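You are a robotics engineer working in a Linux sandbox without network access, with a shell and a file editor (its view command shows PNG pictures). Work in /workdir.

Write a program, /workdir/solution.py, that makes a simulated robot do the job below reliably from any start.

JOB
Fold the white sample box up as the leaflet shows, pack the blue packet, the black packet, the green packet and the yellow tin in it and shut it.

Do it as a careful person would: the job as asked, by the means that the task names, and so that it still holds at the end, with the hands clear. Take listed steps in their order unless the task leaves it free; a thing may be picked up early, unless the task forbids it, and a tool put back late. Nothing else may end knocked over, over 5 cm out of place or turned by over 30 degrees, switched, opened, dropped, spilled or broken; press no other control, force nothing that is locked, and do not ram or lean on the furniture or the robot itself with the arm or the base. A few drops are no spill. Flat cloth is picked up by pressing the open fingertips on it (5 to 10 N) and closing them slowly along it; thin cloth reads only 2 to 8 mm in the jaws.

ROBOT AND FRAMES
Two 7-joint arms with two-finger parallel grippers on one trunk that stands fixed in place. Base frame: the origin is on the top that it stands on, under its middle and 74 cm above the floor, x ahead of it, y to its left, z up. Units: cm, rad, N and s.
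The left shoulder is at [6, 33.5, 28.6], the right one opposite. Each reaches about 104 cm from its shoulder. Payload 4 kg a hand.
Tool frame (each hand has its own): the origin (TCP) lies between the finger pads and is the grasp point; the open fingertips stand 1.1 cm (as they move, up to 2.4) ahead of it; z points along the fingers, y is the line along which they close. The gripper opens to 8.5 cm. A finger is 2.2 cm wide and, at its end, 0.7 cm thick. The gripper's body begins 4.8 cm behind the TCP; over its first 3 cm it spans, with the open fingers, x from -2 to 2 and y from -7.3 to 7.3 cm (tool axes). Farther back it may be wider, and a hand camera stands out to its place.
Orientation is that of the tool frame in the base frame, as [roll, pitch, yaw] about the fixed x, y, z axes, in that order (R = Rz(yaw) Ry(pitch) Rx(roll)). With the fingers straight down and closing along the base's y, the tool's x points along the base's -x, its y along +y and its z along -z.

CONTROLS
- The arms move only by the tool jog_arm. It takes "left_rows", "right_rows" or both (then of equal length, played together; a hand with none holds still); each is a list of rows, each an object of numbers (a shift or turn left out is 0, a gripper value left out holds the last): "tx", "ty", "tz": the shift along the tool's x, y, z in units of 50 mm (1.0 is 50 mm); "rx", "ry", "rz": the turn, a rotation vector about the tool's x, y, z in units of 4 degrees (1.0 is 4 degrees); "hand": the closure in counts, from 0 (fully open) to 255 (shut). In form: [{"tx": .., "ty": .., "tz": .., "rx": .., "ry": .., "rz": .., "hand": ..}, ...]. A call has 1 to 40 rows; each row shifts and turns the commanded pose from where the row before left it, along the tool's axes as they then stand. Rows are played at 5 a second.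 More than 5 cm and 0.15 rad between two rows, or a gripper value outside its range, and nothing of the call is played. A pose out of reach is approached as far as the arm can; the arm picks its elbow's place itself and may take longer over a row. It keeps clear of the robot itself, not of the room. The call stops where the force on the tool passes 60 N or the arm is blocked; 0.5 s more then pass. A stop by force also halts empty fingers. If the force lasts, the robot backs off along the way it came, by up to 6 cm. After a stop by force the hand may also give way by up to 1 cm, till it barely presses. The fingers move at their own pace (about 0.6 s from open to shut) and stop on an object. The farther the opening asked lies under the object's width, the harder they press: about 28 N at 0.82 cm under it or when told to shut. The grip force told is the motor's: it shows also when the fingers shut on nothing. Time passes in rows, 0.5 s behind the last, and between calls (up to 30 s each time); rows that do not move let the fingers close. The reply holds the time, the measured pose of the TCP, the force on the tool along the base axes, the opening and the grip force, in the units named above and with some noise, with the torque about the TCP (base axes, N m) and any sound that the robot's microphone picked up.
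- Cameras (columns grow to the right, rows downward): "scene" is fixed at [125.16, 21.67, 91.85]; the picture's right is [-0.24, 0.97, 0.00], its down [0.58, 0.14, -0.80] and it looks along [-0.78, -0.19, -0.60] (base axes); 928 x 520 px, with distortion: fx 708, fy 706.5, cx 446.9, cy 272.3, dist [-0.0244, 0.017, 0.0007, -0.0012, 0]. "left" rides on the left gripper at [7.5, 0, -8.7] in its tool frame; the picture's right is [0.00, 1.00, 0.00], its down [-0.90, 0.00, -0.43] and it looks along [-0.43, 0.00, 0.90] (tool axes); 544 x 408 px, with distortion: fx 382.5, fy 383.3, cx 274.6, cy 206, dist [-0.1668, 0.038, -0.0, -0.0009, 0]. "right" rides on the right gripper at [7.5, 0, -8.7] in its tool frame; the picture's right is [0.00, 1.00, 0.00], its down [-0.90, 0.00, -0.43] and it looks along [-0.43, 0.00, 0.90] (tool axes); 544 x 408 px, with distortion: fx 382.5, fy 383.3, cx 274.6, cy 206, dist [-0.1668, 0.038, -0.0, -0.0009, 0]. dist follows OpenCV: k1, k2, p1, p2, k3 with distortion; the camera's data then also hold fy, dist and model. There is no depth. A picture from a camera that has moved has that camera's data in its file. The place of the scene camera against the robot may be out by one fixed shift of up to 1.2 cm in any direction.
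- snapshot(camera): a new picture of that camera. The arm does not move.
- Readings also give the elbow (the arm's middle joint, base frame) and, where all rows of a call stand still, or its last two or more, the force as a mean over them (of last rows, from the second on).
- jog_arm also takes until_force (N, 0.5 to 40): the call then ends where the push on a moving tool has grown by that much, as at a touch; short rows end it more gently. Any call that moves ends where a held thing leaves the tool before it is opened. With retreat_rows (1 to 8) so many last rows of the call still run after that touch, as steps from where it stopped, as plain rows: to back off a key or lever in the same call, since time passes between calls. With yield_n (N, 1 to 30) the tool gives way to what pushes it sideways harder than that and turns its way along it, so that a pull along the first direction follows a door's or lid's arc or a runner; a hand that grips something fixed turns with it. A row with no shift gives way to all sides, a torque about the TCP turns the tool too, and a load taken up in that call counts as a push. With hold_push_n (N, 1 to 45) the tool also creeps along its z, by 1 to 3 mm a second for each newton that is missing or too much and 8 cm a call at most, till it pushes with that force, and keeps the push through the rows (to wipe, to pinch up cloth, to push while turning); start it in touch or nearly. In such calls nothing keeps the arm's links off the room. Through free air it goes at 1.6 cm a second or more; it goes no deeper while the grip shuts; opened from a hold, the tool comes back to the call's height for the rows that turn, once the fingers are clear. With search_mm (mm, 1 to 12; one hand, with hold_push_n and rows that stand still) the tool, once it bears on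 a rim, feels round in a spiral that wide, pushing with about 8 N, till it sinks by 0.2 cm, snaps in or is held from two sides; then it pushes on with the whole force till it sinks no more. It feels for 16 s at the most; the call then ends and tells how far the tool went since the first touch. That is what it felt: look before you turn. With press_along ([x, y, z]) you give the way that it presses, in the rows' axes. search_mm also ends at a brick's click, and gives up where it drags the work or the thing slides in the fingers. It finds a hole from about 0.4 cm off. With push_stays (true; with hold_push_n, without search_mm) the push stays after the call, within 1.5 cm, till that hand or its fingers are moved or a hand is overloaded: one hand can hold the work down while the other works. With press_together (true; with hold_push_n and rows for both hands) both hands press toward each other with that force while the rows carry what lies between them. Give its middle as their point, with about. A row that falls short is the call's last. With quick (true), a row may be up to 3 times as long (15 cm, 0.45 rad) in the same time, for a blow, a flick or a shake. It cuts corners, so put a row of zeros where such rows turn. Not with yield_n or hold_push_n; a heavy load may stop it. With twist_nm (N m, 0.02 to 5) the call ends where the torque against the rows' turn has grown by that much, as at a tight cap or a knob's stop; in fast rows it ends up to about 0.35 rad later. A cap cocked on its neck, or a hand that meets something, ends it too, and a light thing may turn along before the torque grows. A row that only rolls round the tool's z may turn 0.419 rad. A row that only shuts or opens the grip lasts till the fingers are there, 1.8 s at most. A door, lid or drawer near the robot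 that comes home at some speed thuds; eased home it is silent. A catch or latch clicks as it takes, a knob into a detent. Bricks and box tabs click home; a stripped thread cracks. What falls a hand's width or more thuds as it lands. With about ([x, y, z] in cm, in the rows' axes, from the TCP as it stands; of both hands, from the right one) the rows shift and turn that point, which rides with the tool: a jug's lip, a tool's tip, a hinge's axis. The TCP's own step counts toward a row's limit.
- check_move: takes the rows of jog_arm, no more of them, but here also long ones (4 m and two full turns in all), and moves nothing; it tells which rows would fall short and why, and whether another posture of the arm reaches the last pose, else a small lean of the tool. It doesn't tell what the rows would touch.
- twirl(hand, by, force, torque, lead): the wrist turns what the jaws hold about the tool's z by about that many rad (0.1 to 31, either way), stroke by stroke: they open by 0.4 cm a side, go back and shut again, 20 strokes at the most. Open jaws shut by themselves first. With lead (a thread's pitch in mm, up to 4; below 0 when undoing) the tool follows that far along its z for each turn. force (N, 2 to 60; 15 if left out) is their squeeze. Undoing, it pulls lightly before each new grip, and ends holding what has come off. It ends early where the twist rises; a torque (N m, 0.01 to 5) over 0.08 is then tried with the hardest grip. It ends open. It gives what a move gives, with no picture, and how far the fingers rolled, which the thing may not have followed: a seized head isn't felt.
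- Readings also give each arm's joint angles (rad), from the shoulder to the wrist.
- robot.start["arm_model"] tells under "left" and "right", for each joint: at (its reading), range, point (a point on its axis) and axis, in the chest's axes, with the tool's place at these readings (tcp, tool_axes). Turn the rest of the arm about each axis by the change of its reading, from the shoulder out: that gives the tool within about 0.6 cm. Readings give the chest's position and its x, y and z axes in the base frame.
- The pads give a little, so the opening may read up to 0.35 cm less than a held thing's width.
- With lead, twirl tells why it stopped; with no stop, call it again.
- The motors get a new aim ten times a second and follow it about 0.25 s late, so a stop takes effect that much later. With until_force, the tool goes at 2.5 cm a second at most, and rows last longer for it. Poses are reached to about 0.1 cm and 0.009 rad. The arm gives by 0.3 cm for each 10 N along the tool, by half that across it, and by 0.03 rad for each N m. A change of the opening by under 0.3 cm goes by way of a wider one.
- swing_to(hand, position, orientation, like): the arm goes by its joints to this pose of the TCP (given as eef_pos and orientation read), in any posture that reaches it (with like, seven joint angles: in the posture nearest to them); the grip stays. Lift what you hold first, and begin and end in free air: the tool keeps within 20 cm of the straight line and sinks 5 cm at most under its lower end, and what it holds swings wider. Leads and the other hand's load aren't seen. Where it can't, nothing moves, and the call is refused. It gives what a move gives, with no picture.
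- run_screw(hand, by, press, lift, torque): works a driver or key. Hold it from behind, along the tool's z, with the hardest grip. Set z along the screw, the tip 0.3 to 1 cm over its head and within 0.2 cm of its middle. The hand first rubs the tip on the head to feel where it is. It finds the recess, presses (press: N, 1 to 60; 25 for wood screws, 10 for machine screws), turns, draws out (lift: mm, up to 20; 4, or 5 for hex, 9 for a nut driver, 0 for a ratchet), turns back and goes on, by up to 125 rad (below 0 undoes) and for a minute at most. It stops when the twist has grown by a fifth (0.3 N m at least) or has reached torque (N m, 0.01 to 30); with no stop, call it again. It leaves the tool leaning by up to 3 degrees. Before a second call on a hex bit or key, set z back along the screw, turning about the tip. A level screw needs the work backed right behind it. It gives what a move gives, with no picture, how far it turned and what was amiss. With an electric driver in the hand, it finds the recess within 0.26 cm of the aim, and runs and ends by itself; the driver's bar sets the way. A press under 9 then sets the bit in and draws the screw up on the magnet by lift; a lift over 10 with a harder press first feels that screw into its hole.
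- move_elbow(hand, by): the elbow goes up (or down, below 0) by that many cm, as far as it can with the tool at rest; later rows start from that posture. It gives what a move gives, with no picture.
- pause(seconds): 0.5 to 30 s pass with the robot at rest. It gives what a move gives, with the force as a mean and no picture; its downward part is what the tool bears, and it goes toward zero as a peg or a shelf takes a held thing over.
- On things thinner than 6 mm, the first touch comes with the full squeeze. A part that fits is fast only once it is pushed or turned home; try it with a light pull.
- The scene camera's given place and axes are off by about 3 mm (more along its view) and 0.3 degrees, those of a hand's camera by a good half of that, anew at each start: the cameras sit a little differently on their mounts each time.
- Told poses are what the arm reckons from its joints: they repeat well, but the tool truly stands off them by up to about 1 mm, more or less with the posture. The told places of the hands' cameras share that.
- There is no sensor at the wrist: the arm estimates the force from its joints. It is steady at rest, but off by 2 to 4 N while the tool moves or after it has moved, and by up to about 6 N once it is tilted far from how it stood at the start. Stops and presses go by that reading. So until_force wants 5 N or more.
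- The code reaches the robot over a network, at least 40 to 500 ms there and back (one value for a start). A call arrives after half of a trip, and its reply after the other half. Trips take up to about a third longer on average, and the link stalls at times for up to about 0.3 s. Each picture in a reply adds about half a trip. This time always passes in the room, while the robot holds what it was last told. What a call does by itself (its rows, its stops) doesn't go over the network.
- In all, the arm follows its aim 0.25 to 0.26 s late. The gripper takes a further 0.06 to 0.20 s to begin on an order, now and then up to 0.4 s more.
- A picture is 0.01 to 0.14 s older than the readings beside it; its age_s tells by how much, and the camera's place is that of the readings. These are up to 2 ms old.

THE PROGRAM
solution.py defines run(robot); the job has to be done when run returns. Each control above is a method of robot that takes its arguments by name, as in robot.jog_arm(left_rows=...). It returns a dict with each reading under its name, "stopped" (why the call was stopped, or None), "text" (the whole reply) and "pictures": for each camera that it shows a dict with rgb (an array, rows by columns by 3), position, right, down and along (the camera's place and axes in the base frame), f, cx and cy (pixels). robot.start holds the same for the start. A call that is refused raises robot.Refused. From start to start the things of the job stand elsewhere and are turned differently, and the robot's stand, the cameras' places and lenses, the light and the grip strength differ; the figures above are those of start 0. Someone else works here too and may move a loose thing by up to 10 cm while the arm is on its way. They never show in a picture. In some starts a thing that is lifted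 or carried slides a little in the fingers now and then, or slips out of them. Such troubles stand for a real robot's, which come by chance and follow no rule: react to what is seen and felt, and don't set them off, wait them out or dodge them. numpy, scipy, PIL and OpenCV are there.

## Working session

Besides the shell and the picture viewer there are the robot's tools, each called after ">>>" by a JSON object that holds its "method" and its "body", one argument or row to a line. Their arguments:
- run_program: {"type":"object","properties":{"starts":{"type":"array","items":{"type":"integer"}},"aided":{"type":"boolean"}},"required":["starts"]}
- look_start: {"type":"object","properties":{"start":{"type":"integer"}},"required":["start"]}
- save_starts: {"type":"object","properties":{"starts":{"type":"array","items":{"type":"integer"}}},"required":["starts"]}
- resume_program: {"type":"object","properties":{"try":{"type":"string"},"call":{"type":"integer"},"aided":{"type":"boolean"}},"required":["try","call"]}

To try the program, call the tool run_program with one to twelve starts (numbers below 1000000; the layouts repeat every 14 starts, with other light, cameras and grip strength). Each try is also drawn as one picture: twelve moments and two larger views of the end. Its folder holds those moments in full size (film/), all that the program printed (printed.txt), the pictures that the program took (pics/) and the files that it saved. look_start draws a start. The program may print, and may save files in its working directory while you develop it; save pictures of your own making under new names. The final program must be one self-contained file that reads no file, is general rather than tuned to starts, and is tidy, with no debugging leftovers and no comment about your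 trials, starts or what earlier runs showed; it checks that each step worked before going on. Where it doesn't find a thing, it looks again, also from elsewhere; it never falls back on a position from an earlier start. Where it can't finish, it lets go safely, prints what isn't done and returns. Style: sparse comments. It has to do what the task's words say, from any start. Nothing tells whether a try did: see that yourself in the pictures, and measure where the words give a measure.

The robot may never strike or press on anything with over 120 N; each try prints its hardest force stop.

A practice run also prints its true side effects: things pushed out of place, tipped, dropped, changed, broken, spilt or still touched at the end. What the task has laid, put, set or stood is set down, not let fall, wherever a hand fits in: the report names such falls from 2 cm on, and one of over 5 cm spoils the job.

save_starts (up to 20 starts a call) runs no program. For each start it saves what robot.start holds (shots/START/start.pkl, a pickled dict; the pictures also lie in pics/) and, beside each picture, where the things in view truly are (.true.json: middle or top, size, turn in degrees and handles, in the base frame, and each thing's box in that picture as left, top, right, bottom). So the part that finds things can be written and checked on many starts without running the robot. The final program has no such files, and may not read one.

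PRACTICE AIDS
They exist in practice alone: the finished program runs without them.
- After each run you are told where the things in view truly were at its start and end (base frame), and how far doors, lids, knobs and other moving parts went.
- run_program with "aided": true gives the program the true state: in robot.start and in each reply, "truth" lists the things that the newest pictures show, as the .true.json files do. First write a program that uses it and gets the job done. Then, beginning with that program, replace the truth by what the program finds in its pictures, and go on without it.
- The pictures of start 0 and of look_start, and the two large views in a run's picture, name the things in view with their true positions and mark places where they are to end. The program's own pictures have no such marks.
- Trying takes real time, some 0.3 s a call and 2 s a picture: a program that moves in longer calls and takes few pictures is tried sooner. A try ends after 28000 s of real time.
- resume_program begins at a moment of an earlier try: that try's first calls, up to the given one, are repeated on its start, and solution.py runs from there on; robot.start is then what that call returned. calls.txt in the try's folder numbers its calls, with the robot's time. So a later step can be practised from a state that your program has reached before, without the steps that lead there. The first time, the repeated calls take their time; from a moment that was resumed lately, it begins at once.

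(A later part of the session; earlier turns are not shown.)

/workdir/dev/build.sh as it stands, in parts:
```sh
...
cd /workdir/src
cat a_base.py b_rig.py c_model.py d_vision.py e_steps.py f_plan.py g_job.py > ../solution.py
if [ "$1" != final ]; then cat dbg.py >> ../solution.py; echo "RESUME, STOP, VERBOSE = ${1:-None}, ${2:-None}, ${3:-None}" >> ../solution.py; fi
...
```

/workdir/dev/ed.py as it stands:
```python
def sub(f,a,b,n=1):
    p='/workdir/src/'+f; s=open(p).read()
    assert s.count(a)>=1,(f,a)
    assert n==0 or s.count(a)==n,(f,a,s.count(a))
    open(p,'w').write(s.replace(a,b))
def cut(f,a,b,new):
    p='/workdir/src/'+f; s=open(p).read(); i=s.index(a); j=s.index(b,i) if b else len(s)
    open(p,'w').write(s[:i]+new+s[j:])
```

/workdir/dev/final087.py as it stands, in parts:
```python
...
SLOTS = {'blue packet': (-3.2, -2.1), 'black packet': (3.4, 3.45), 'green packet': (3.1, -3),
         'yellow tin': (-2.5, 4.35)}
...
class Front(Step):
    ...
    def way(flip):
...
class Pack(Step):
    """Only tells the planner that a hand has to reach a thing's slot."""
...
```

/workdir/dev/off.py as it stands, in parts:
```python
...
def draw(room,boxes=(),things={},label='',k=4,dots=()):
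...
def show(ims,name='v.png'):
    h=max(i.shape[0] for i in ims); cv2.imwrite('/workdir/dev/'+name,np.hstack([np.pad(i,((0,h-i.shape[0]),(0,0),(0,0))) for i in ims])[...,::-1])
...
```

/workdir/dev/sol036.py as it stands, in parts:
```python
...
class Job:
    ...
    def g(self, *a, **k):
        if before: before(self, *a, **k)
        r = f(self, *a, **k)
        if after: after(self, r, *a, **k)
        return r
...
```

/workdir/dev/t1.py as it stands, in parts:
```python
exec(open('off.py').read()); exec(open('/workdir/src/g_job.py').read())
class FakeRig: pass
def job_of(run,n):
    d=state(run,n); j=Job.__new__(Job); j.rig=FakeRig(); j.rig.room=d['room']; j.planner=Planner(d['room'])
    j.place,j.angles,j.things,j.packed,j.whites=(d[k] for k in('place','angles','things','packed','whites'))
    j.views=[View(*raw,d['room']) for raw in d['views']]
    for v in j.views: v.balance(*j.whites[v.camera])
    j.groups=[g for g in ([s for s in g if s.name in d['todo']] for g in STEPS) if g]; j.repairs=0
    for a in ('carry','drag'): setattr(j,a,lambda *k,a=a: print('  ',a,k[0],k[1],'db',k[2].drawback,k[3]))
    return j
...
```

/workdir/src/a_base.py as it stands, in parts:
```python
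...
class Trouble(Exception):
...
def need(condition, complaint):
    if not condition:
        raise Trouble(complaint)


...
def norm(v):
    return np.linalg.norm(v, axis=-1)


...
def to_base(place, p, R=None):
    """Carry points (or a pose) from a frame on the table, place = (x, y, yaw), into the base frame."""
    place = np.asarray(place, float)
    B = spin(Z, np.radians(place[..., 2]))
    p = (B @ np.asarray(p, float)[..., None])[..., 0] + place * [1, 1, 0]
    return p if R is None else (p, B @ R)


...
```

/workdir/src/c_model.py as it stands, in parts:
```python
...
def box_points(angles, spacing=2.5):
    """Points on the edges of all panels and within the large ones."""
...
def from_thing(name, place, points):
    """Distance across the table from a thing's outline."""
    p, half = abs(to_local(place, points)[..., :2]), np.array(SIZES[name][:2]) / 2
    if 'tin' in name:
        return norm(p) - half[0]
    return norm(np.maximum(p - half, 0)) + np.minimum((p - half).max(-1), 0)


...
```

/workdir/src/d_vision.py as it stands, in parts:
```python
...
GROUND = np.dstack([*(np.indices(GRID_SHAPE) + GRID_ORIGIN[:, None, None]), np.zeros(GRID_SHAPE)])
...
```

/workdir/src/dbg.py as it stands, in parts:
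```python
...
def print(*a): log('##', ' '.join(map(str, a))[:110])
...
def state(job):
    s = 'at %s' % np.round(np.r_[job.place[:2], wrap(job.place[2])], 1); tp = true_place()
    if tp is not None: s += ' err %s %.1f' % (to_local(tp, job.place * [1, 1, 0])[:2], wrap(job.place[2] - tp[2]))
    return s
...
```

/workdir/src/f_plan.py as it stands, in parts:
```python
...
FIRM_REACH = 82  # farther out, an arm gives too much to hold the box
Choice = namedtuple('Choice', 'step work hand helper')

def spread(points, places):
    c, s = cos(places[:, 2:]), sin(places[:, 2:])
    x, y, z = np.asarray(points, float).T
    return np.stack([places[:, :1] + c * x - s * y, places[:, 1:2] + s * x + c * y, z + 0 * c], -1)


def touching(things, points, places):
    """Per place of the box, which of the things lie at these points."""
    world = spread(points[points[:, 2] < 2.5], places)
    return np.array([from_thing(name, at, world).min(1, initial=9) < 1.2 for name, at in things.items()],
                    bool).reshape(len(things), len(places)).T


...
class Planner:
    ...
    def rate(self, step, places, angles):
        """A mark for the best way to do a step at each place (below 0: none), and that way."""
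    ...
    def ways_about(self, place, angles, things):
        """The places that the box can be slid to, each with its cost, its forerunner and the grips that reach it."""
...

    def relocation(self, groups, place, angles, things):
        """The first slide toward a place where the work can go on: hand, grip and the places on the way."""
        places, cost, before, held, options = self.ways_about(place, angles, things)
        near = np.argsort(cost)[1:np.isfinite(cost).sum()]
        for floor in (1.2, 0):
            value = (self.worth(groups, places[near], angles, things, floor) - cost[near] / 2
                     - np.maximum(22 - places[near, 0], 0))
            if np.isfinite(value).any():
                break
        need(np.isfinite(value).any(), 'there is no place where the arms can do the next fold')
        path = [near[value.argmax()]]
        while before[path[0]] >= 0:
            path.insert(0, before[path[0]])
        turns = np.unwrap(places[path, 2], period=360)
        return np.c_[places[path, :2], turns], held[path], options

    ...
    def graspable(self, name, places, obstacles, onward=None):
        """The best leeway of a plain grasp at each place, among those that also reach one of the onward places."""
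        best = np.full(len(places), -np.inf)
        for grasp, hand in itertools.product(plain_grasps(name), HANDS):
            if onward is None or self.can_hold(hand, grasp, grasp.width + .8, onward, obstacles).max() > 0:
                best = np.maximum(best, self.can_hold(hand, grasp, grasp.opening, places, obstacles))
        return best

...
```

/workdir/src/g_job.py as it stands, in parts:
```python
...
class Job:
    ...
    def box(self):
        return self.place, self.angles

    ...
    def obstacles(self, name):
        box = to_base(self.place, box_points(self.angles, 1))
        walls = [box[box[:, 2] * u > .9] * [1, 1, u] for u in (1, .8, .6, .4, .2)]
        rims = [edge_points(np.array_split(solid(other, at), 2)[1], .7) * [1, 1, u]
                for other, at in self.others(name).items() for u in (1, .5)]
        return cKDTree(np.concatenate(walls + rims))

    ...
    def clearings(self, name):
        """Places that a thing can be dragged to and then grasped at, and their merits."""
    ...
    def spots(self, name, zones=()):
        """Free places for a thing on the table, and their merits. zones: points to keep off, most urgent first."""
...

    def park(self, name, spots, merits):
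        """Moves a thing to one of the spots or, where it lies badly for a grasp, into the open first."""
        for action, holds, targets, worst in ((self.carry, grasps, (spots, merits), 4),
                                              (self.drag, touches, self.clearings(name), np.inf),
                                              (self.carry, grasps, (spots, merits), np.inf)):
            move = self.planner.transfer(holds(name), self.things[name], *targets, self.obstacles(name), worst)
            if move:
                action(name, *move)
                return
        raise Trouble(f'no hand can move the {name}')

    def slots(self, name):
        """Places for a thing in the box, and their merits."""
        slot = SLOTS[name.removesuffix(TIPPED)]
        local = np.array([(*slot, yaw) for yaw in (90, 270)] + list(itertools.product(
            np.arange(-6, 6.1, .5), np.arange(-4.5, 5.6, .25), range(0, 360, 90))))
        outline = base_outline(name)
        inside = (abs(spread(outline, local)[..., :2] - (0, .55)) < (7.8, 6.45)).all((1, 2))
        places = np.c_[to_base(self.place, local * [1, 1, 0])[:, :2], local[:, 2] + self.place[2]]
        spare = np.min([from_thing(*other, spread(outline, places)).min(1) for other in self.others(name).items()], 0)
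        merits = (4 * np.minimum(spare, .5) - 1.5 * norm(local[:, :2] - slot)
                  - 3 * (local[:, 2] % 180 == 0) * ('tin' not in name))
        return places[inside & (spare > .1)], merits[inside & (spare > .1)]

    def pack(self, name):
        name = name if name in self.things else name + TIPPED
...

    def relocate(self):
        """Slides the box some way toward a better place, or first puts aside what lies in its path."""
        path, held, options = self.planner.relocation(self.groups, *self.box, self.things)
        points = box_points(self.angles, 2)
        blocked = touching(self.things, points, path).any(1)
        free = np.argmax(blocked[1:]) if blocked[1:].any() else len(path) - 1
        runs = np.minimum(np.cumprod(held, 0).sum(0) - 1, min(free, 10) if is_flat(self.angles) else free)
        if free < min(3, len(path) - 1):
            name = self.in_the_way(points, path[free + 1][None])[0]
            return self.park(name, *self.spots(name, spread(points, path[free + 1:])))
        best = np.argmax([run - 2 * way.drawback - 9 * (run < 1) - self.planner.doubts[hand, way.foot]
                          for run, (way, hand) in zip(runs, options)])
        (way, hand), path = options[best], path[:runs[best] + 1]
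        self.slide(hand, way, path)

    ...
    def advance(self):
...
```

View /workdir/dev/v.png

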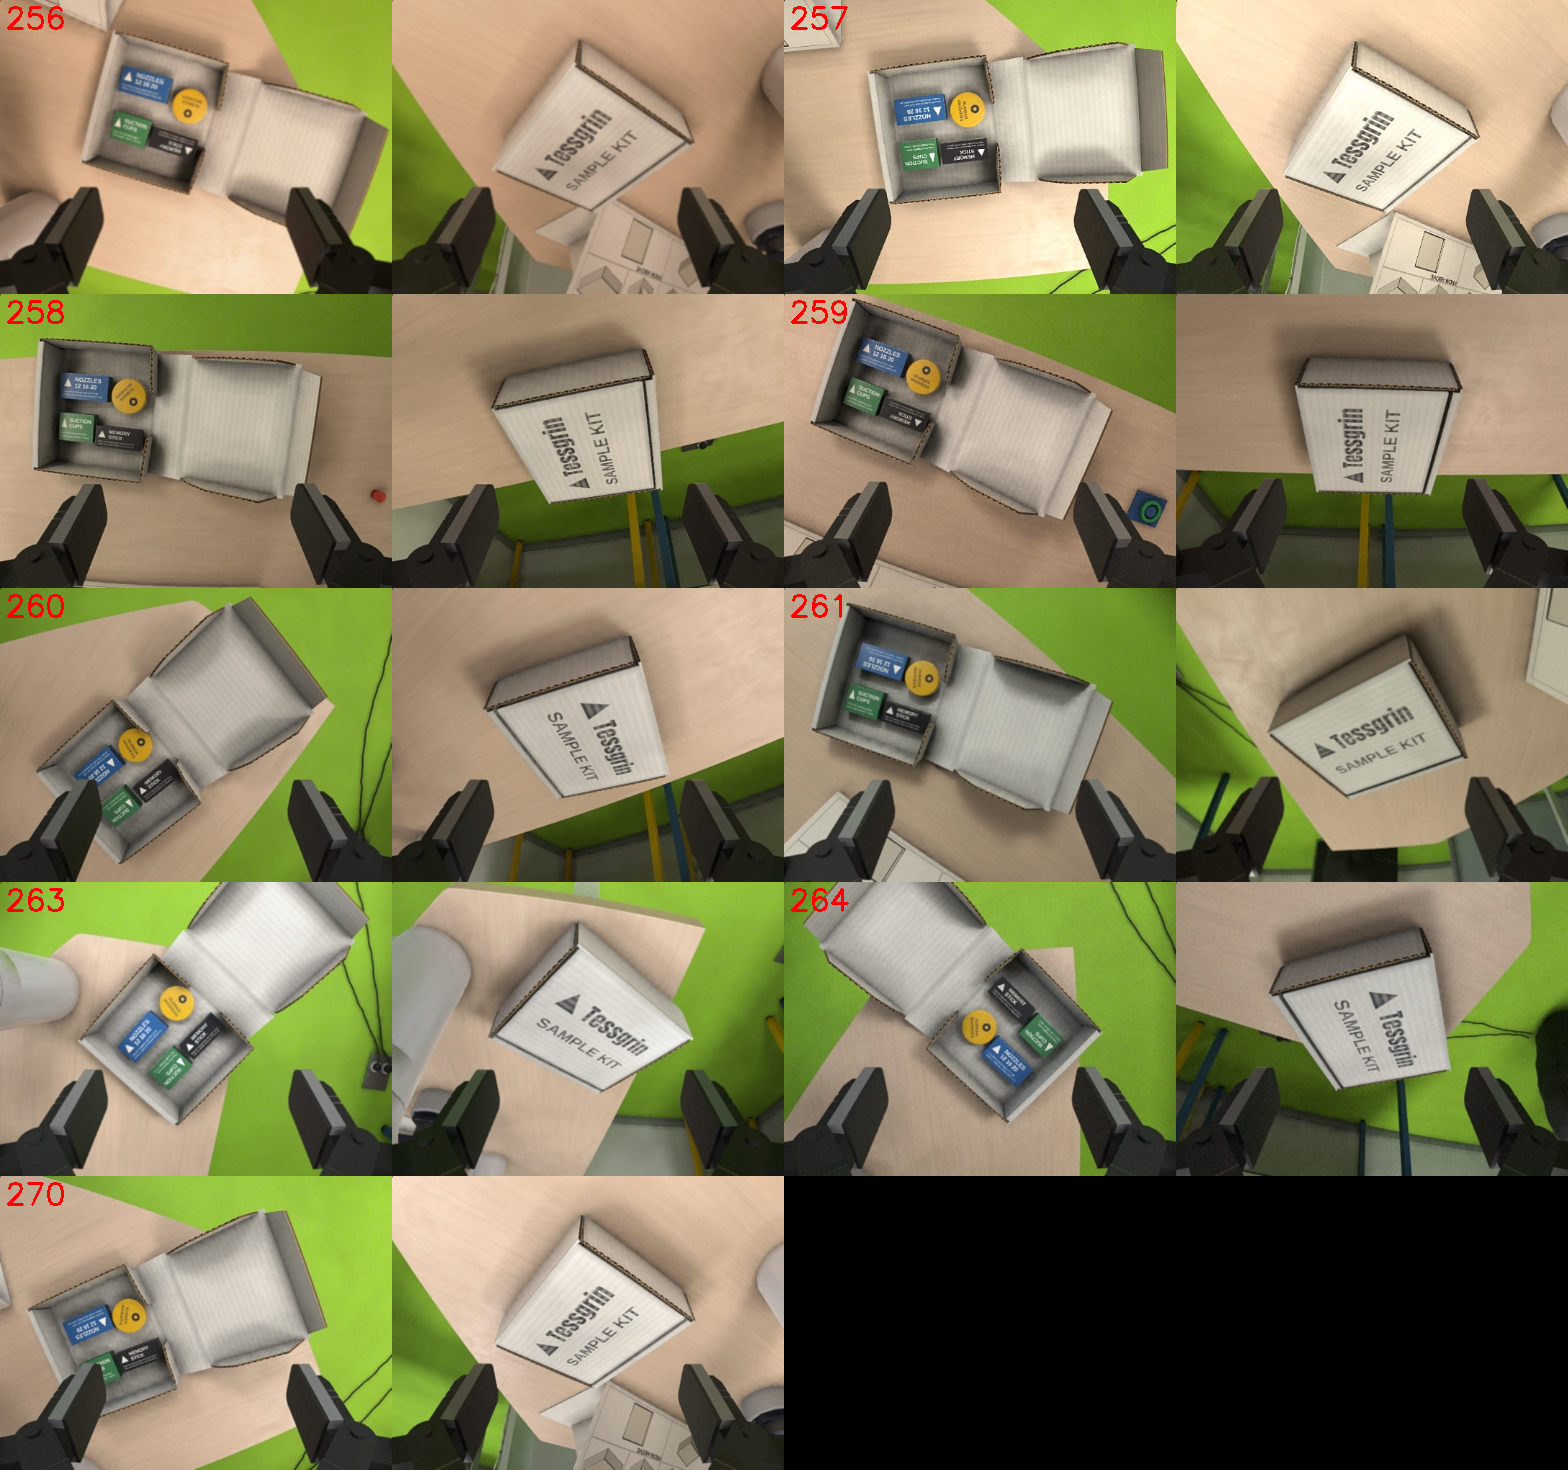

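```bash
cd /workdir/dev; ls ../runs/079_start206 | grep state | tr '\n' ' '; echo; grep -n "class View" -A45 ../src/d_vision.py; grep -n "class Room" -A75 ../src/d_vision.py; grep -n "def grasps" -B22 -A45 ../src/e_steps.py; head -c 1500 ../runs/088_start262/calls.txt; cat ../runs/088_start262/pics/003_left.json; grep -n "def picture" -A10 ../src/b_rig.py;  grep -n "def body" -A6 ../src/b_rig.py
```

```text
state028.pkl state038.pkl state048.pkl state057.pkl state068.pkl state090.pkl state110.pkl state127.pkl state143.pkl state152.pkl state168.pkl state185.pkl state201.pkl state228.pkl state238.pkl state256.pkl state278.pkl state296.pkl state309.pkl state317.pkl state330.pkl state344.pkl state356.pkl state374.pkl state385.pkl 
32:class View:
33-    """An undistorted picture with the robot masked out and its colours measured against white."""
34-
35-    def __init__(self, camera, picture, bodies, room=None):
36-        self.camera, self.eye = camera, np.array(picture['position'], float)
37-        self.axes = np.array([picture[k] for k in ('right', 'down', 'along')], float)
38-        rgb = cv2.GaussianBlur(np.asarray(picture['rgb'], np.float32), (0, 0), .8)
39-        self.shape = rgb.shape[:2]
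40-        self.centre, self.f = np.array([picture['cx'], picture['cy']]), picture['f'] * .94
41-        lens = [np.array([[fx, 0, self.centre[0]], [0, fy, self.centre[1]], [0, 0, 1]])
42-                for fx, fy in ((picture['f'], picture.get('fy', picture['f'])), (self.f, self.f))]
43-        rgb = cv2.undistort(rgb, lens[0], np.array(picture.get('dist', [0] * 5), float), None, lens[1])
44-        self.bright, self.glaring, self.burnt = rgb.max(-1), np.median(rgb, -1) > 232, rgb > 250
45-        self.chroma = np.float16(np.log((rgb[..., ::2] + 6) / (rgb[..., 1:2] + 6)))
46-        dip = cv2.morphologyEx(self.bright, cv2.MORPH_BLACKHAT, np.ones((9, 9), np.uint8))
47-        self.valid = ndimage.binary_erosion(self.bright > 0, iterations=2) & ~self.robot_mask(bodies)
48-        self.open = self.valid & ~room.hides(self) if room else self.valid
49-        self.lines = np.float16(cv2.GaussianBlur(dip / (dip + self.bright + 20) * self.open, (0, 0), 1))
50-
51-    def robot_mask(self, bodies):
52-        mask = np.zeros(self.shape, np.uint8)
53-        for hand, centres in bodies.items():
54-            count = 6 if hand == self.camera else len(RADII)
55-            for centre, radius in zip(centres[:count], RADII):
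56-                depth = (centre - self.eye) @ self.axes[2]
57-                if depth > radius + 1:
58-                    cv2.circle(mask, tuple(int(c) for c in self.project(centre)),
59-                               int(self.f * (radius + (.35 if hand == self.camera else 1.5)) / depth), 1, -1)
60-        return mask > 0
61-
62-    def against(self, white):
63-        """Colours less white. Burnt-out pixels are taken for card or wood, by their other channels or neighbours."""
64-        relative, burnt = self.chroma - np.float32(white), self.burnt.sum(-1)
65-        relative = np.where(self.burnt[..., ::2], np.maximum(relative, np.minimum(-relative[..., ::-1], .15)), relative)
66-        relative -= self.burnt[..., 1:2] * np.clip(relative.mean(-1, keepdims=True), 0, .1)
67-        pale = norm(relative) < .25
68-        doubtful, known = (burnt == 2) & pale, (burnt < 2) & self.glaring & pale
69-        if doubtful.any() and known.any():
70-            smooth = cv2.blur(relative * known[..., None], (9, 9)) / (cv2.blur(known * 1., (9, 9))[..., None] + 1e-6)
71-            nearest = ndimage.distance_transform_edt(~known, return_distances=False, return_indices=True)
72-            relative[doubtful] = smooth[tuple(nearest[:, doubtful])]
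73-        return relative * (burnt < 3)[..., None]
74-
75-    def balance(self, white, level):
76-        """warm is 0 on card and 1 on the table top; tint is the colour across that direction."""
77-        self.level = level = float(level)
324:class Room:
325-    """What stands around the work. Space is free where a camera saw table or floor through it."""
326-    LEVELS = np.arange(0, 29, 2.)
327-
328-    def __init__(self, views, blank, things):
329-        shape = panels({})
330-        loose = on_grid([solid(*thing) for thing in things.items()])
331-        cleared = grow(on_grid([to_base(blank, mid) for mid, _ in shape.values()]), 1.5) | grow(loose, 2.5)
332-        vivid = np.concatenate([np.arctan2(v.tint, v.warm)[v.valid & (np.hypot(v.warm, v.tint) > 2.5)] for v in views])
333-        hue = np.median(vivid)
334-        floors = [v.valid & (np.hypot(v.warm, v.tint) > 2) & (abs(np.arctan2(v.tint, v.warm) - hue) < .25)
335-                  for v in views]
336-        bare = []
337-        for v, floor in zip(views, floors):
338-            card = v.box_mask(blank, shape) > 0
339-            rim = grow(card, 9) & ~grow(card, 4) & v.valid
340-            if ((v.warm < .5) & ~floor & rim).sum() > .06 * rim.sum():
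341-                card[:] = False
342-            seen = v.table | floor | card & (v.card > 0)
343-            bare.append(ndimage.binary_erosion(ndimage.binary_closing(seen, iterations=3), iterations=2))
344-        columns = from_columns(GROUND) < 1.5
345-        table = sum(v.sample(v.table, GROUND) > .5 for v in views)
346-        floor = sum(v.sample(floor, GROUND) > .5 for v, floor in zip(views, floors))
347-        wood = ndimage.binary_opening((table > 2 * floor) & ~cleared, iterations=2)
348-        labels = ndimage.label(ndimage.binary_closing(wood | cleared, iterations=2) & (wood | (floor == 0)))[0]
349-        top = wood & (labels == np.bincount(labels[cleared & (labels > 0)]).argmax())
350-        self.top = ndimage.binary_fill_holes(on_grid([GROUND[top | loose]]) & (floor <= table))
351-        self.inland = ndimage.distance_transform_edt(self.top) - ndimage.distance_transform_edt(~self.top)
352-        layers = []
353-        for z in self.LEVELS:
354-            hidden = sum(v.sample(image, GROUND + z * Z) > .5 for v, image in zip(views, bare)) == 0
355-            if z == 0:
356-                hidden = ndimage.binary_opening(hidden & ~cleared & ~columns & (self.inland > -3), np.ones((2, 2)))
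357-            else:
358-                hidden &= grow(layers[-1], 1.5) & ~columns & ~(cleared & (z < 9))
359-            layers.append(hidden)
360-        close = [(v.sample(v.valid, GROUND + .8 * Z) > .5, v.sample(image, GROUND + .8 * Z) > .5)
361-                 for v, image in zip(views, bare) if v.camera != 'scene']
362-        looks, misses = np.sum(close, 0)
363-        small = (looks > 4) & (misses == 0) & ~grow(layers[0], 2.5) & ~cleared & ~columns & (self.inland > 0)
364-        self.solid = np.dstack(layers) | grow(small, 1)[..., None] & (self.LEVELS < 3)
365-        self.roomy = (ndimage.uniform_filter(layers[0] * 1., 13) < .45) & (self.inland > -1) & ~columns
366-        self.distance = ndimage.distance_transform_edt(~self.solid, sampling=(1, 1, 2))
367-
368-    def free(self, points):
369-        """Distance to the nearest fixed thing other than the table top and the robot."""
370-        index = np.concatenate([points[..., :2] - GRID_ORIGIN, points[..., 2:] / 2], -1)
371-        distance = ndimage.map_coordinates(self.distance, np.moveaxis(index, -1, 0), order=1, mode='nearest')
372-        return np.hypot(distance, np.maximum(points[..., 2] - self.LEVELS[-1], 0))
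373-
374-    def clearance(self, centres):
375-        own = (from_columns(centres, BERTH) - RADII)[..., :-1]
376-        return np.minimum.reduce([(self.free(centres) - RADII).min(-1), own.min(-1),
377-                                  apart(centres, centres, HAND, UPPER_ARM)])
378-
379-    def hides(self, view):
380-        """Pixels that show a fixed thing or the robot's stand."""
381-        v, u = np.mgrid[3.5:view.shape[0]:8, 3.5:view.shape[1]:8]
382-        rays = np.dstack([(u - view.centre[0]) / view.f, (v - view.centre[1]) / view.f, 1 + 0 * u]) @ view.axes
383-        heights = np.arange(.5, min(view.eye[2], 60), 1.5)[:, None, None, None]
384-        points = view.eye + rays * (heights - view.eye[2]) / np.minimum(rays[..., 2:], -.05)
385-        hit = (np.minimum(self.free(points), from_columns(points)) < .8).any(0)
386-        return cv2.resize(hit.astype(np.uint8), view.shape[::-1], interpolation=cv2.INTER_NEAREST) > 0
387-
389-    def remedy(self, angles):
390-        kind = Shut if angles.get('lid', 0) > 72 and angles.get('back', 0) > 80 else Lid
391-        return self if type(self) is kind else kind()
392-
393-
394-class Shut(Lid):
395-    """Presses home a lid that is tucked in but stands proud."""
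396-
397-    def __init__(self):
398-        self.works = [Way(hover=4, press=[nudge((0, -4, 8), toward), nudge((0, -4, 5.4), toward, push=-8 * Z)],
399-                          leave=[nudge((0, -4, z), toward) for z in (6.2, 8)]) for toward in (Y, -Y)]
400-
401-    def sweep(self, angles):
402-        return box_points(angles)
403-
404-    def perform(self, act, way):
405-        act.work(way['press'], .4)
406-        act.rig.wait(4)
407-        act.work(way['leave'], .3)
408-
409-
410-@cache
411:def grasps(name):
412-    """Ways to hold a thing, in its own frame."""
413-    found, rolls = [], range(0, 360, 45 if 'tin' in name else 90)
414-    for lean, roll, spare in itertools.product(range(-45, 46, 15), rolls, (2.5, 1.2)):
415-        width = SIZES[name][roll % 180 == 0]
416-        R = spin(Z, np.radians(roll)) @ spin(Y, np.radians(lean)) @ facing(-Z, X)
417-        drawback = abs(lean) / 30 + (abs(lean) > 30) + (lean > 30) + 2 * (width > SIZES[name][1]) + 1.5 * (spare < 2)
418-        p = tip((0, 0, .5 + .9 * abs(sin(lean))), R, width)[0]
419-        found.append(Grasp(p, R, width, min(width + spare, OPEN), drawback))
420-    return sorted(found, key=lambda grasp: grasp.drawback)
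421-
422-
423-def plain_grasps(name):
424-    return [grasp for grasp in grasps(name) if grasp.drawback < .6]
425-
426-
427-@cache
428-def touches(name):
429-    """Ways to bear on a thing's top with the fingertips, in its own frame."""
430-    found = []
431-    for lean, turn, side, off in itertools.product((0, 20, 40, 55), range(0, 360, 30), SIGNS, (0, .8, 1.5)):
432-        back = np.r_[polar(turn), 0]
433-        R = facing(down(-back, lean), side * back)
434-        if from_thing(name, np.zeros(3), off * back) < -.6:
435-            p = tip(off * back + SIZES[name][2] * Z, R, 1, 1.1 * side * R[:, 0] * (lean > 0))[0]
436-            found.append(Grasp(p, R, .2, 1, lean / 40 + 1.5 * off))
437-    return found
438-
439-
440-class Pack(Step):
441-    """Only tells the planner that a hand has to reach a thing's slot."""
442-    goal, feet = {}, [(0, 0, 4)]
443-
444-    def __init__(self, name):
445-        self.name = name
446-        self.works = [Way(g.drawback, put=placed((*SLOTS[name], 90), [(g.p, g.R, g.width + .8)]))
447-                      for g in plain_grasps(name) if abs(g.R[1, 1]) > .9]
448-
449-
450-WALLS = {**{('side', s): 88 for s in SIGNS}, **{('ear', s, t): 86 for s in SIGNS for t in SIGNS}}
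451-
452-
453-def all_steps():
454-    """Groups in their order; within a group any order will do."""
455-    tray = {**WALLS, **Front.goal}
456-    wings = {('wing', s): 92 for s in SIGNS}
1 8.4 s jog_arm
2 8.6 s snapshot
3 8.9 s snapshot
4 12.3 s jog_arm
5 12.5 s snapshot
6 12.8 s snapshot
7 13.1 s snapshot
8 20.2 s jog_arm
9 20.4 s snapshot
10 20.7 s snapshot
11 24.1 s jog_arm
12 24.3 s snapshot
13 24.6 s snapshot
14 28.8 s jog_arm
15 29.0 s snapshot
16 29.3 s snapshot
17 29.6 s snapshot
18 33.1 s jog_arm
19 33.3 s snapshot
20 33.6 s snapshot
21 54.2 s jog_arm
22 55.5 s move_elbow
23 55.7 s snapshot
24 61.7 s jog_arm
25 69.8 s jog_arm
26 72.3 s move_elbow
27 72.5 s snapshot
28 79.0 s jog_arm
29 79.2 s snapshot
30 80.4 s jog_arm
31 84.1 s jog_arm
32 86.0 s jog_arm
33 88.9 s jog_arm
34 90.0 s jog_arm
35 91.9 s jog_arm
36 94.9 s jog_arm
37 95.0 s snapshot
38 106.5 s jog_arm
39 108.7 s move_elbow
40 108.9 s snapshot
41 110.0 s jog_arm
42 113.5 s jog_arm
43 115.2 s jog_arm
44 121.0 s jog_arm
45 124.5 s jog_arm
46 126.0 s jog_arm
47 127.5 s jog_arm
48 135.2 s jog_arm
49 135.3 s snapshot
50 136.4 s jog_arm
51 140.1 s jog_arm
52 142.3 s jog_arm
53 147.4 s jog_arm
54 150.9 s jog_arm
55 152.4 s jog_arm
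56 153.9 s jog_arm
57 164.5 s jog_arm
58 166.0 s jog_arm
59 166.2 s snapshot
60 167.3 s jog_arm
61 171.0 s jog_arm
62 172.9 s jog_arm
63 178.6 s jog_arm
64 179.8 s jog_arm
65 181.7 s jog_arm
66 185.2 s jog_arm
67 185.4 s snapshot
68 194.4 s jog_arm
69 198.8 s jog_arm
70 199.0 s snapshot
71 200.2 s jog_arm
72 203.9 s jog_arm
73 204.8 s jog_arm
74 208.2 s jog_arm
75 210.4 s jog_arm
76 212.4 s jog_arm
77 214.9 s jog_arm
78 216.6 s jog_arm
79 219.9 s jog_arm
80 224.0 s jog_a{"position": [23.45, 18.22, 48.75], "right": [-0.498, 0.8672, -0.0033], "down": [0.783, 0.4512, 0.4282], "along": [0.3728, 0.2106, -0.9037], "f": 382.5, "cx": 274.6, "cy": 206.0, "fy": 383.3, "dist": [-0.1668, 0.038, -0.0, -0.0009, 0], "model": "radial", "age_s": 0.034}51:    def picture(self, camera):
52-        return self.call('snapshot', camera=camera)['pictures'][camera]
53-
54-    def rows(self, ways, step, turn):
55-        rows, at = {h: [] for h in ways}, {h: self.aim[h] for h in ways}
56-        for k in range(max(map(len, ways.values()))):
57-            goals = {h: way[min(k, len(way) - 1)] for h, way in ways.items()}
58-            n = int(max(max(norm(g[0] - at[h][0]) / step, norm(turn_between(at[h][1], g[1])) / turn)
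59-                        for h, g in goals.items())) + 1
60-            for h, goal in goals.items():
61-                p, R = at[h]
36:    def body(self, hand):
37-        return balls(hand, *self.pose(hand), self.gap(hand))[0]
38-
39-    def give(self, hand):
40-        """The tool's compliance matrix, cm per N."""
41-        p, R, joints = forward(hand, self.joints(hand))
42-        J = np.array([np.cross(axis, p - point) for point, axis in joints]).T
```

View /workdir/runs/088_start262/film.png

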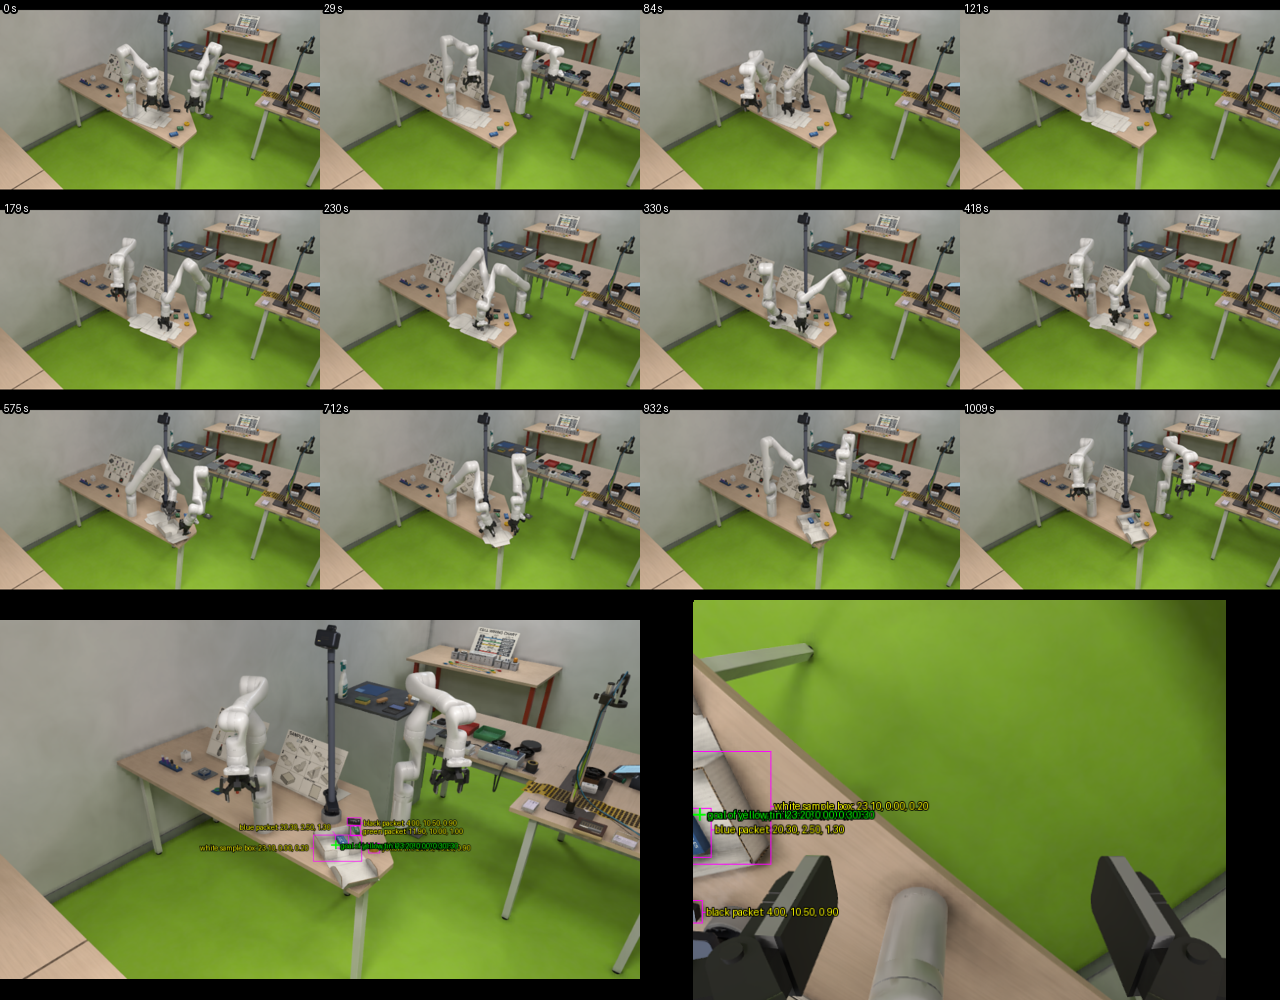

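```bash
cd /workdir/dev; cat > t7.py <<'E'
exec(open('t1.py').read().split("if __name__")[0])
def case(n=296):
    j=job_of('079_start206',n); j.views=[]
    j.place=np.array([23.1,0,-75.]); j.packed={'blue packet':np.array([*SLOTS['blue packet'],90.])}
    j.things={'black packet':np.array([4,10.5,-104.]),'green packet':np.array([11.9,10,0.]),'yellow tin':np.array([26,16.2,0.])}
    j.look_at_box=lambda *a,**k:None
    return j
def attempt(j,name,label):
    t=time.time()
    try: r=j.pack(name); print(label,'->',r,'%.1fs'%(time.time()-t))
    except Trouble as e: print(label,'TROUBLE',e,'%.1fs'%(time.time()-t))
if __name__=='__main__':
    for n in (28,228,256,278,296,309):
        d=state('079_start206',n); print(n,d['place'],d['things'],d['todo'][:2])
    j=case(); print(j.angles); attempt(j,'black packet','as in 262'); print(len(j.clearings('black packet')[0]))
    j=case(); del j.things['green packet']; attempt(j,'black packet','no green')
    j=case(); j.place=np.array([23,-30,-75.]); attempt(j,'black packet','box away')
    j=case(); attempt(j,'green packet','green itself')
    j=case(); print('park green'); j.park('green packet',*j.spots('green packet'))
    show([draw(j.rig.room,[j.box],j.things,k=6)])
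E
python3 t7.py
```

```text
28 [ 12.05 -15.27 144.62] {'blue packet': array([ 39.65,   2.5 , 105.75]), 'black packet': array([ 4.05, 10.6 , 73.5 ]), 'green packet': array([32.  ,  9.25, 92.25]), 'yellow tin': array([25.9 , 16.35,  0.  ])} [('side', -1), ('side', 1)]
228 [ 33.25   0.33 114.85] {'blue packet': array([14., 18.,  0.]), 'black packet': array([ 4.05, 10.6 , 73.5 ]), 'green packet': array([14.,  8.,  0.]), 'yellow tin': array([25.9 , 16.35,  0.  ])} [('wing', -1), ('wing', 1)]
256 [ 19.01  -3.74 285.6 ] {'blue packet': array([14., 18.,  0.]), 'black packet': array([ 4.05, 10.6 , 73.5 ]), 'green packet': array([14.,  8.,  0.]), 'yellow tin': array([25.9 , 16.35,  0.  ])} [('wing', -1), 'flap']
278 [ 18.69  -3.77 285.6 ] {'blue packet': array([14., 18.,  0.]), 'black packet': array([ 4.05, 10.6 , 73.5 ]), 'green packet': array([14.,  8.,  0.]), 'yellow tin': array([25.9 , 16.35,  0.  ])} [('wing', -1), 'blue packet']
296 [ 18.85  -3.85 285.04] {'blue packet': array([14., 18.,  0.]), 'black packet': array([ 4.05, 10.6 , 73.5 ]), 'green packet': array([14.,  8.,  0.]), 'yellow tin': array([25.9 , 16.35,  0.  ])} ['blue packet', 'black packet']
309 [ 18.77  -3.79 285.41] {'black packet': array([ 4.05, 10.6 , 73.5 ]), 'green packet': array([14.,  8.,  0.]), 'yellow tin': array([25.9 , 16.35,  0.  ])} ['black packet', 'green packet']
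{('side', 1): 88, ('side', -1): 88, ('ear', -1, -1): 86, ('ear', 1, -1): 86, ('ear', -1, 1): 86, ('ear', 1, 1): 86, 'inner': 100, 'front': 90, 'top': 80, ('wing', 1): 92, 'flap': 63, ('wing', -1): 92}
as in 262 TROUBLE no hand can move the black packet 3.4s
18
   drag black packet right db 0.5 [  13.4    13.92 -104.  ]
no green -> None 3.3s
box away TROUBLE no hand can move the black packet 3.1s
   carry green packet right db 0.0 [21.   -3.77 15.  ]
green itself -> False 0.7s
park green
   carry green packet right db 0.0 [14. 18.  0.]
```

View /workdir/dev/v.png

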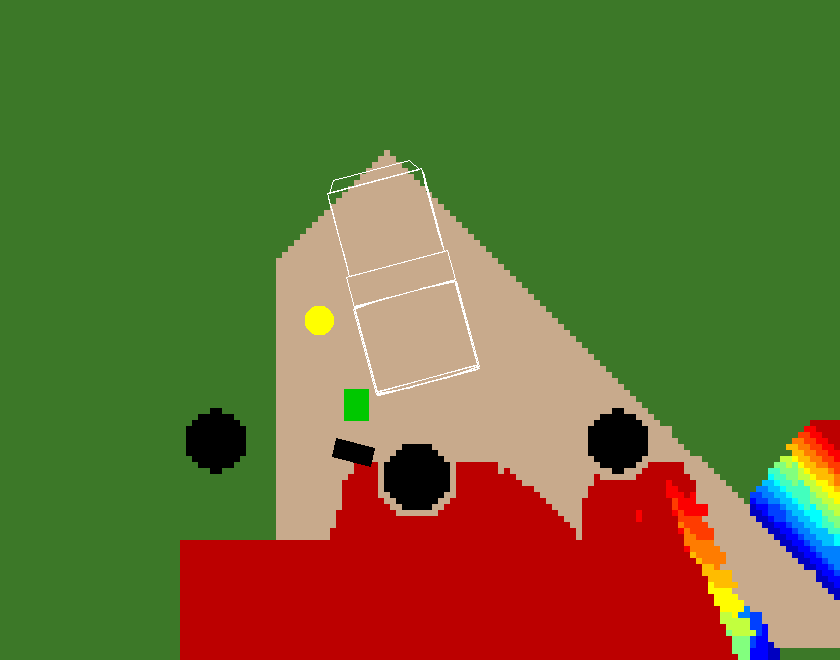

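```bash
cd /workdir/src; cp -r ../src ../dev/src087; cat > /tmp/e.py <<'E'
exec(open('../dev/ed.py').read())
sub('g_job.py','''    def park(self, name, spots, merits):
        """Moves a thing to one of''','''    def shift(self, name, spots, merits):
        """Moves a thing to one of''')
sub('g_job.py','''                action(name, *move)
                return
        raise Trouble(f'no hand can move the {name}')
''','''                action(name, *move)
                return True
        return False

    def park(self, name, spots, merits):
        """Puts a thing aside. Where no hand gets at it, its neighbours make way, and then the box."""
        if self.shift(name, spots, merits):
            return
        at = self.things[name] * [1, 1, 0]
        around = GROUND[norm(GROUND - at) < ELBOW_ROOM]
        gaps = {other: from_thing(other, place, at) for other, place in self.things.items() if other != name}
        for other in sorted(gaps, key=gaps.get):
            if gaps[other] < ELBOW_ROOM and self.shift(other, *self.spots(other, [around])):
                return
        crowded = norm(to_base(self.place, box_points(self.angles, 3.5))[:, :2] - at[:2]).min() < ELBOW_ROOM
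        need(crowded, f'no hand can move the {name}')
        self.relocate(at)
''')
sub('g_job.py','''    def relocate(self):
        """Slides the box some way toward a better place, or first puts aside what lies in its path."""
        path, held, options = self.planner.relocation(self.groups, *self.box, self.things)
''','''    def relocate(self, shunned=None):
        """Slides the box some way toward a better place, or first puts aside what lies in its path."""
        path, held, options = self.planner.relocation(self.groups, *self.box, self.things, shunned)
''')
sub('g_job.py','''            return self.park(name, *self.spots(name, spread(points, path[free + 1:])))
''','''            spots = self.spots(name, spread(points, path[free + 1:]))
            if shunned is None:
                return self.park(name, *spots)
            return need(self.shift(name, *spots), f'no hand can move the {name}')
''')
sub('f_plan.py','''    def relocation(self, groups, place, angles, things):
        """The first slide toward a place where the work can go on: hand, grip and the places on the way."""
''','''    def relocation(self, groups, place, angles, things, shunned=None):
        """The way to a place where the work can go on, clear of a shunned spot, and the grips that reach along it."""
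''')
sub('f_plan.py','''        for floor in (1.2, 0):
''','''        if shunned is not None:
            near = near[norm(spread(box_points(angles, 3.5), places[near]) - shunned).min(1) > ELBOW_ROOM + 1.5]
        for floor in (1.2, 0):
''')
sub('f_plan.py','''Choice = namedtuple''','''ELBOW_ROOM = 11  # what a leaning hand needs around a thing
Choice = namedtuple''')
E
python3 /tmp/e.py; grep -n "def from_thing" -A12 c_model.py; grep -n "def need" -A5 a_base.py;  grep -n "def norm" -A3 a_base.py; grep -n MISHAPS a_base.py b_rig.py; nproc
cd ../dev; cat > t8.py <<'E'
exec(open('t7.py').read().split("if __name__")[0])
from multiprocessing import Pool
def wire_up(j,log):
    def carry(n,h,g,tg,l=0):
        log.append(('PACK ' if l else 'park ')+n.split()[0]+' '+h[0]+('' if l else ' %.0f,%.0f'%tuple(tg[:2]))+' db%.1f'%g.drawback); j.things[n]=np.array(tg); return True
    def drag(n,h,g,tg): log.append('drag '+n.split()[0]+' %.0f,%.0f'%tuple(tg[:2])); j.things[n]=np.array(tg)
    def slide(h,w,path): log.append('slide %.0f,%.0f,%.0f'%tuple(path[-1])); j.place=path[-1]
    j.carry,j.drag,j.slide,j.review=carry,drag,slide,lambda:None
def play(j):
    log=[]; wire_up(j,log); t=time.time(); idle=0
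    try:
        while isinstance(j.groups[0][0],Pack):
            idle=0 if j.advance() else idle+1; need(idle<20,'no headway')
        res='ok'
    except Trouble as e: res='TROUBLE '+str(e)
    return res,'%.0fs'%(time.time()-t),log
def one(k):
    j=case(309); j.angles=state('079_start206',309)['angles']
    if k==0: return k,play(j)
    rng=np.random.default_rng(k)
    places,cost,*_=j.planner.ways_about(j.place,j.angles,{})
    places=places[np.isfinite(cost)]; places=places[j.planner.rate(Pack('black packet'),places,j.angles)[0]>=1]
    black={'black packet':j.things['black packet']}
    places=places[~touching(black,box_points(j.angles,2),places).any(1)]
    d=norm(spread(box_points(j.angles,3.5),places)-(4,10.5,0)).min(1); places=places[d<(7 if k%2 else 14)]
    j.place=places[rng.integers(len(places))]; j.things=black
    for n in ('green packet','yellow tin'):
        j.things[n]=np.array([20,10,0.]); s,m=j.spots(n); m=m+rng.normal(0,1,len(m))-norm(s[:,:2]-(4,10.5))/3+j.planner.graspable(n,s,j.obstacles(n)); j.things[n]=s[m.argmax()]
    return k,j.place,[v[:2] for v in j.things.values()][1:],play(j)
if __name__=='__main__':
    with Pool(4) as p:
        for r in p.imap(one,range(int(sys.argv[1]))): print(*r,flush=True)
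E
timeout 200 python3 t8.py 13
```

```text
72:def from_thing(name, place, points):
73-    """Distance across the table from a thing's outline."""
74-    p, half = abs(to_local(place, points)[..., :2]), np.array(SIZES[name][:2]) / 2
75-    if 'tin' in name:
76-        return norm(p) - half[0]
77-    return norm(np.maximum(p - half, 0)) + np.minimum((p - half).max(-1), 0)
78-
79-
80-def footprint(name):
81-    a, b = np.array(SIZES[name][:2]) / 2
82-    if 'tin' in name:
83-        return np.array([a * polar(t) for t in range(0, 360, 20)])
84-    return np.array([(-a, -b), (a, -b), (a, b), (-a, b)])
27:def need(condition, complaint):
28-    if not condition:
29-        raise Trouble(complaint)
30-
31-
32-# ---------------------------------------------------------------- geometry
42:def norm(v):
43-    return np.linalg.norm(v, axis=-1)
44-
45-
a_base.py:24:MISHAPS = Trouble, ValueError, IndexError  # the last two come of a picture or a plan with nothing in it
2
Traceback (most recent call last):
  File "/workdir/dev/t8.py", line 1, in <module>
    exec(open('t7.py').read().split("if __name__")[0])
    ~~~~^^^^^^^^^^^^^^^^^^^^^^^^^^^^^^^^^^^^^^^^^^^^^^
  File "<string>", line 1
    exec(open('t1.py').read().split("
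                                    ^
SyntaxError: unterminated string literal (detected at line 1)
```

```bash
cd /workdir/dev; sed -i "1s/.*/exec(open('t7.py').read().rsplit('if __name__',1)[0])/; s/Pool(4)/Pool(2)/" t8.py; OMP_NUM_THREADS=1 timeout 150 python3 t8.py 13
```

```text
0 ('ok', '9s', ['park green r 28,-14 db0.0', 'drag black 13,14', 'PACK black r db0.0', 'PACK green l db0.0', 'PACK yellow r db0.0'])
1 [ 19.1  10.  205. ] [array([ 10., -12.]), array([10., 20.])] ('ok', '16s', ['park yellow r 42,8 db0.5', 'slide 29,8,195', 'drag black 11,8', 'PACK black r db0.0', 'PACK green l db0.0', 'PACK yellow l db0.0'])
2 [ 35.1   2.  115. ] [array([12., 14.]), array([16., 10.])] ('ok', '4s', ['drag black 9,6', 'PACK black r db0.5', 'PACK green r db1.0', 'PACK yellow r db0.0'])
3 [ 33.1  16.  125. ] [array([12., 18.]), array([ 4., 18.])] ('ok', '10s', ['park yellow r 28,-12 db0.5', 'park green r 20,-18 db0.5', 'drag black 12,17', 'PACK black r db0.0', 'PACK green l db0.0', 'PACK yellow l db0.0'])
4 [ 27.1  10.  205. ] [array([12.,  4.]), array([12., 16.])] ('ok', '4s', ['drag black 8,9', 'PACK black r db0.5', 'PACK green r db0.0', 'PACK yellow r db0.0'])
5 [ 21.1  16.  165. ] [array([ 6., 20.]), array([30., -4.])] ('ok', '24s', ['park green r 40,4 db0.5', 'park yellow l 16,-22 db0.0', 'slide 27,2,195', 'drag black 11,10', 'PACK black r db0.0', 'PACK green l db0.0', 'PACK yellow l db0.0'])
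6 [23.1 -6.  -5. ] [array([12., 16.]), array([10.,  8.])] ('ok', '8s', ['park yellow r 44,4 db0.0', 'drag black 11,8', 'PACK black r db0.0', 'PACK green r db0.0', 'PACK yellow l db0.0'])
7 [37.1 10.  65. ] [array([12.,  4.]), array([ 12., -10.])] ('ok', '4s', ['drag black 8,9', 'PACK black r db0.5', 'PACK green r db0.0', 'PACK yellow l db0.0'])
8 [ 27.1   8.  215. ] [array([10., 10.]), array([10., 20.])] ('ok', '7s', ['park green r 12,-12 db0.5', 'drag black 9,6', 'PACK black r db0.5', 'PACK green l db0.0', 'PACK yellow r db0.5'])
9 [ 19.1   8.  -35. ] [array([12., -6.]), array([10., 20.])] ('ok', '17s', ['park yellow r 40,2 db0.5', 'slide 31,12,-55', 'drag black 11,8', 'PACK black r db0.0', 'PACK green l db0.0', 'PACK yellow l db0.0'])
10 [ 29.1  14.  145. ] [array([12., 14.]), array([ 8., 18.])] ('ok', '4s', ['drag black 9,6', 'PACK black r db0.5', 'PACK green r db2.0', 'PACK yellow r db0.5'])
```

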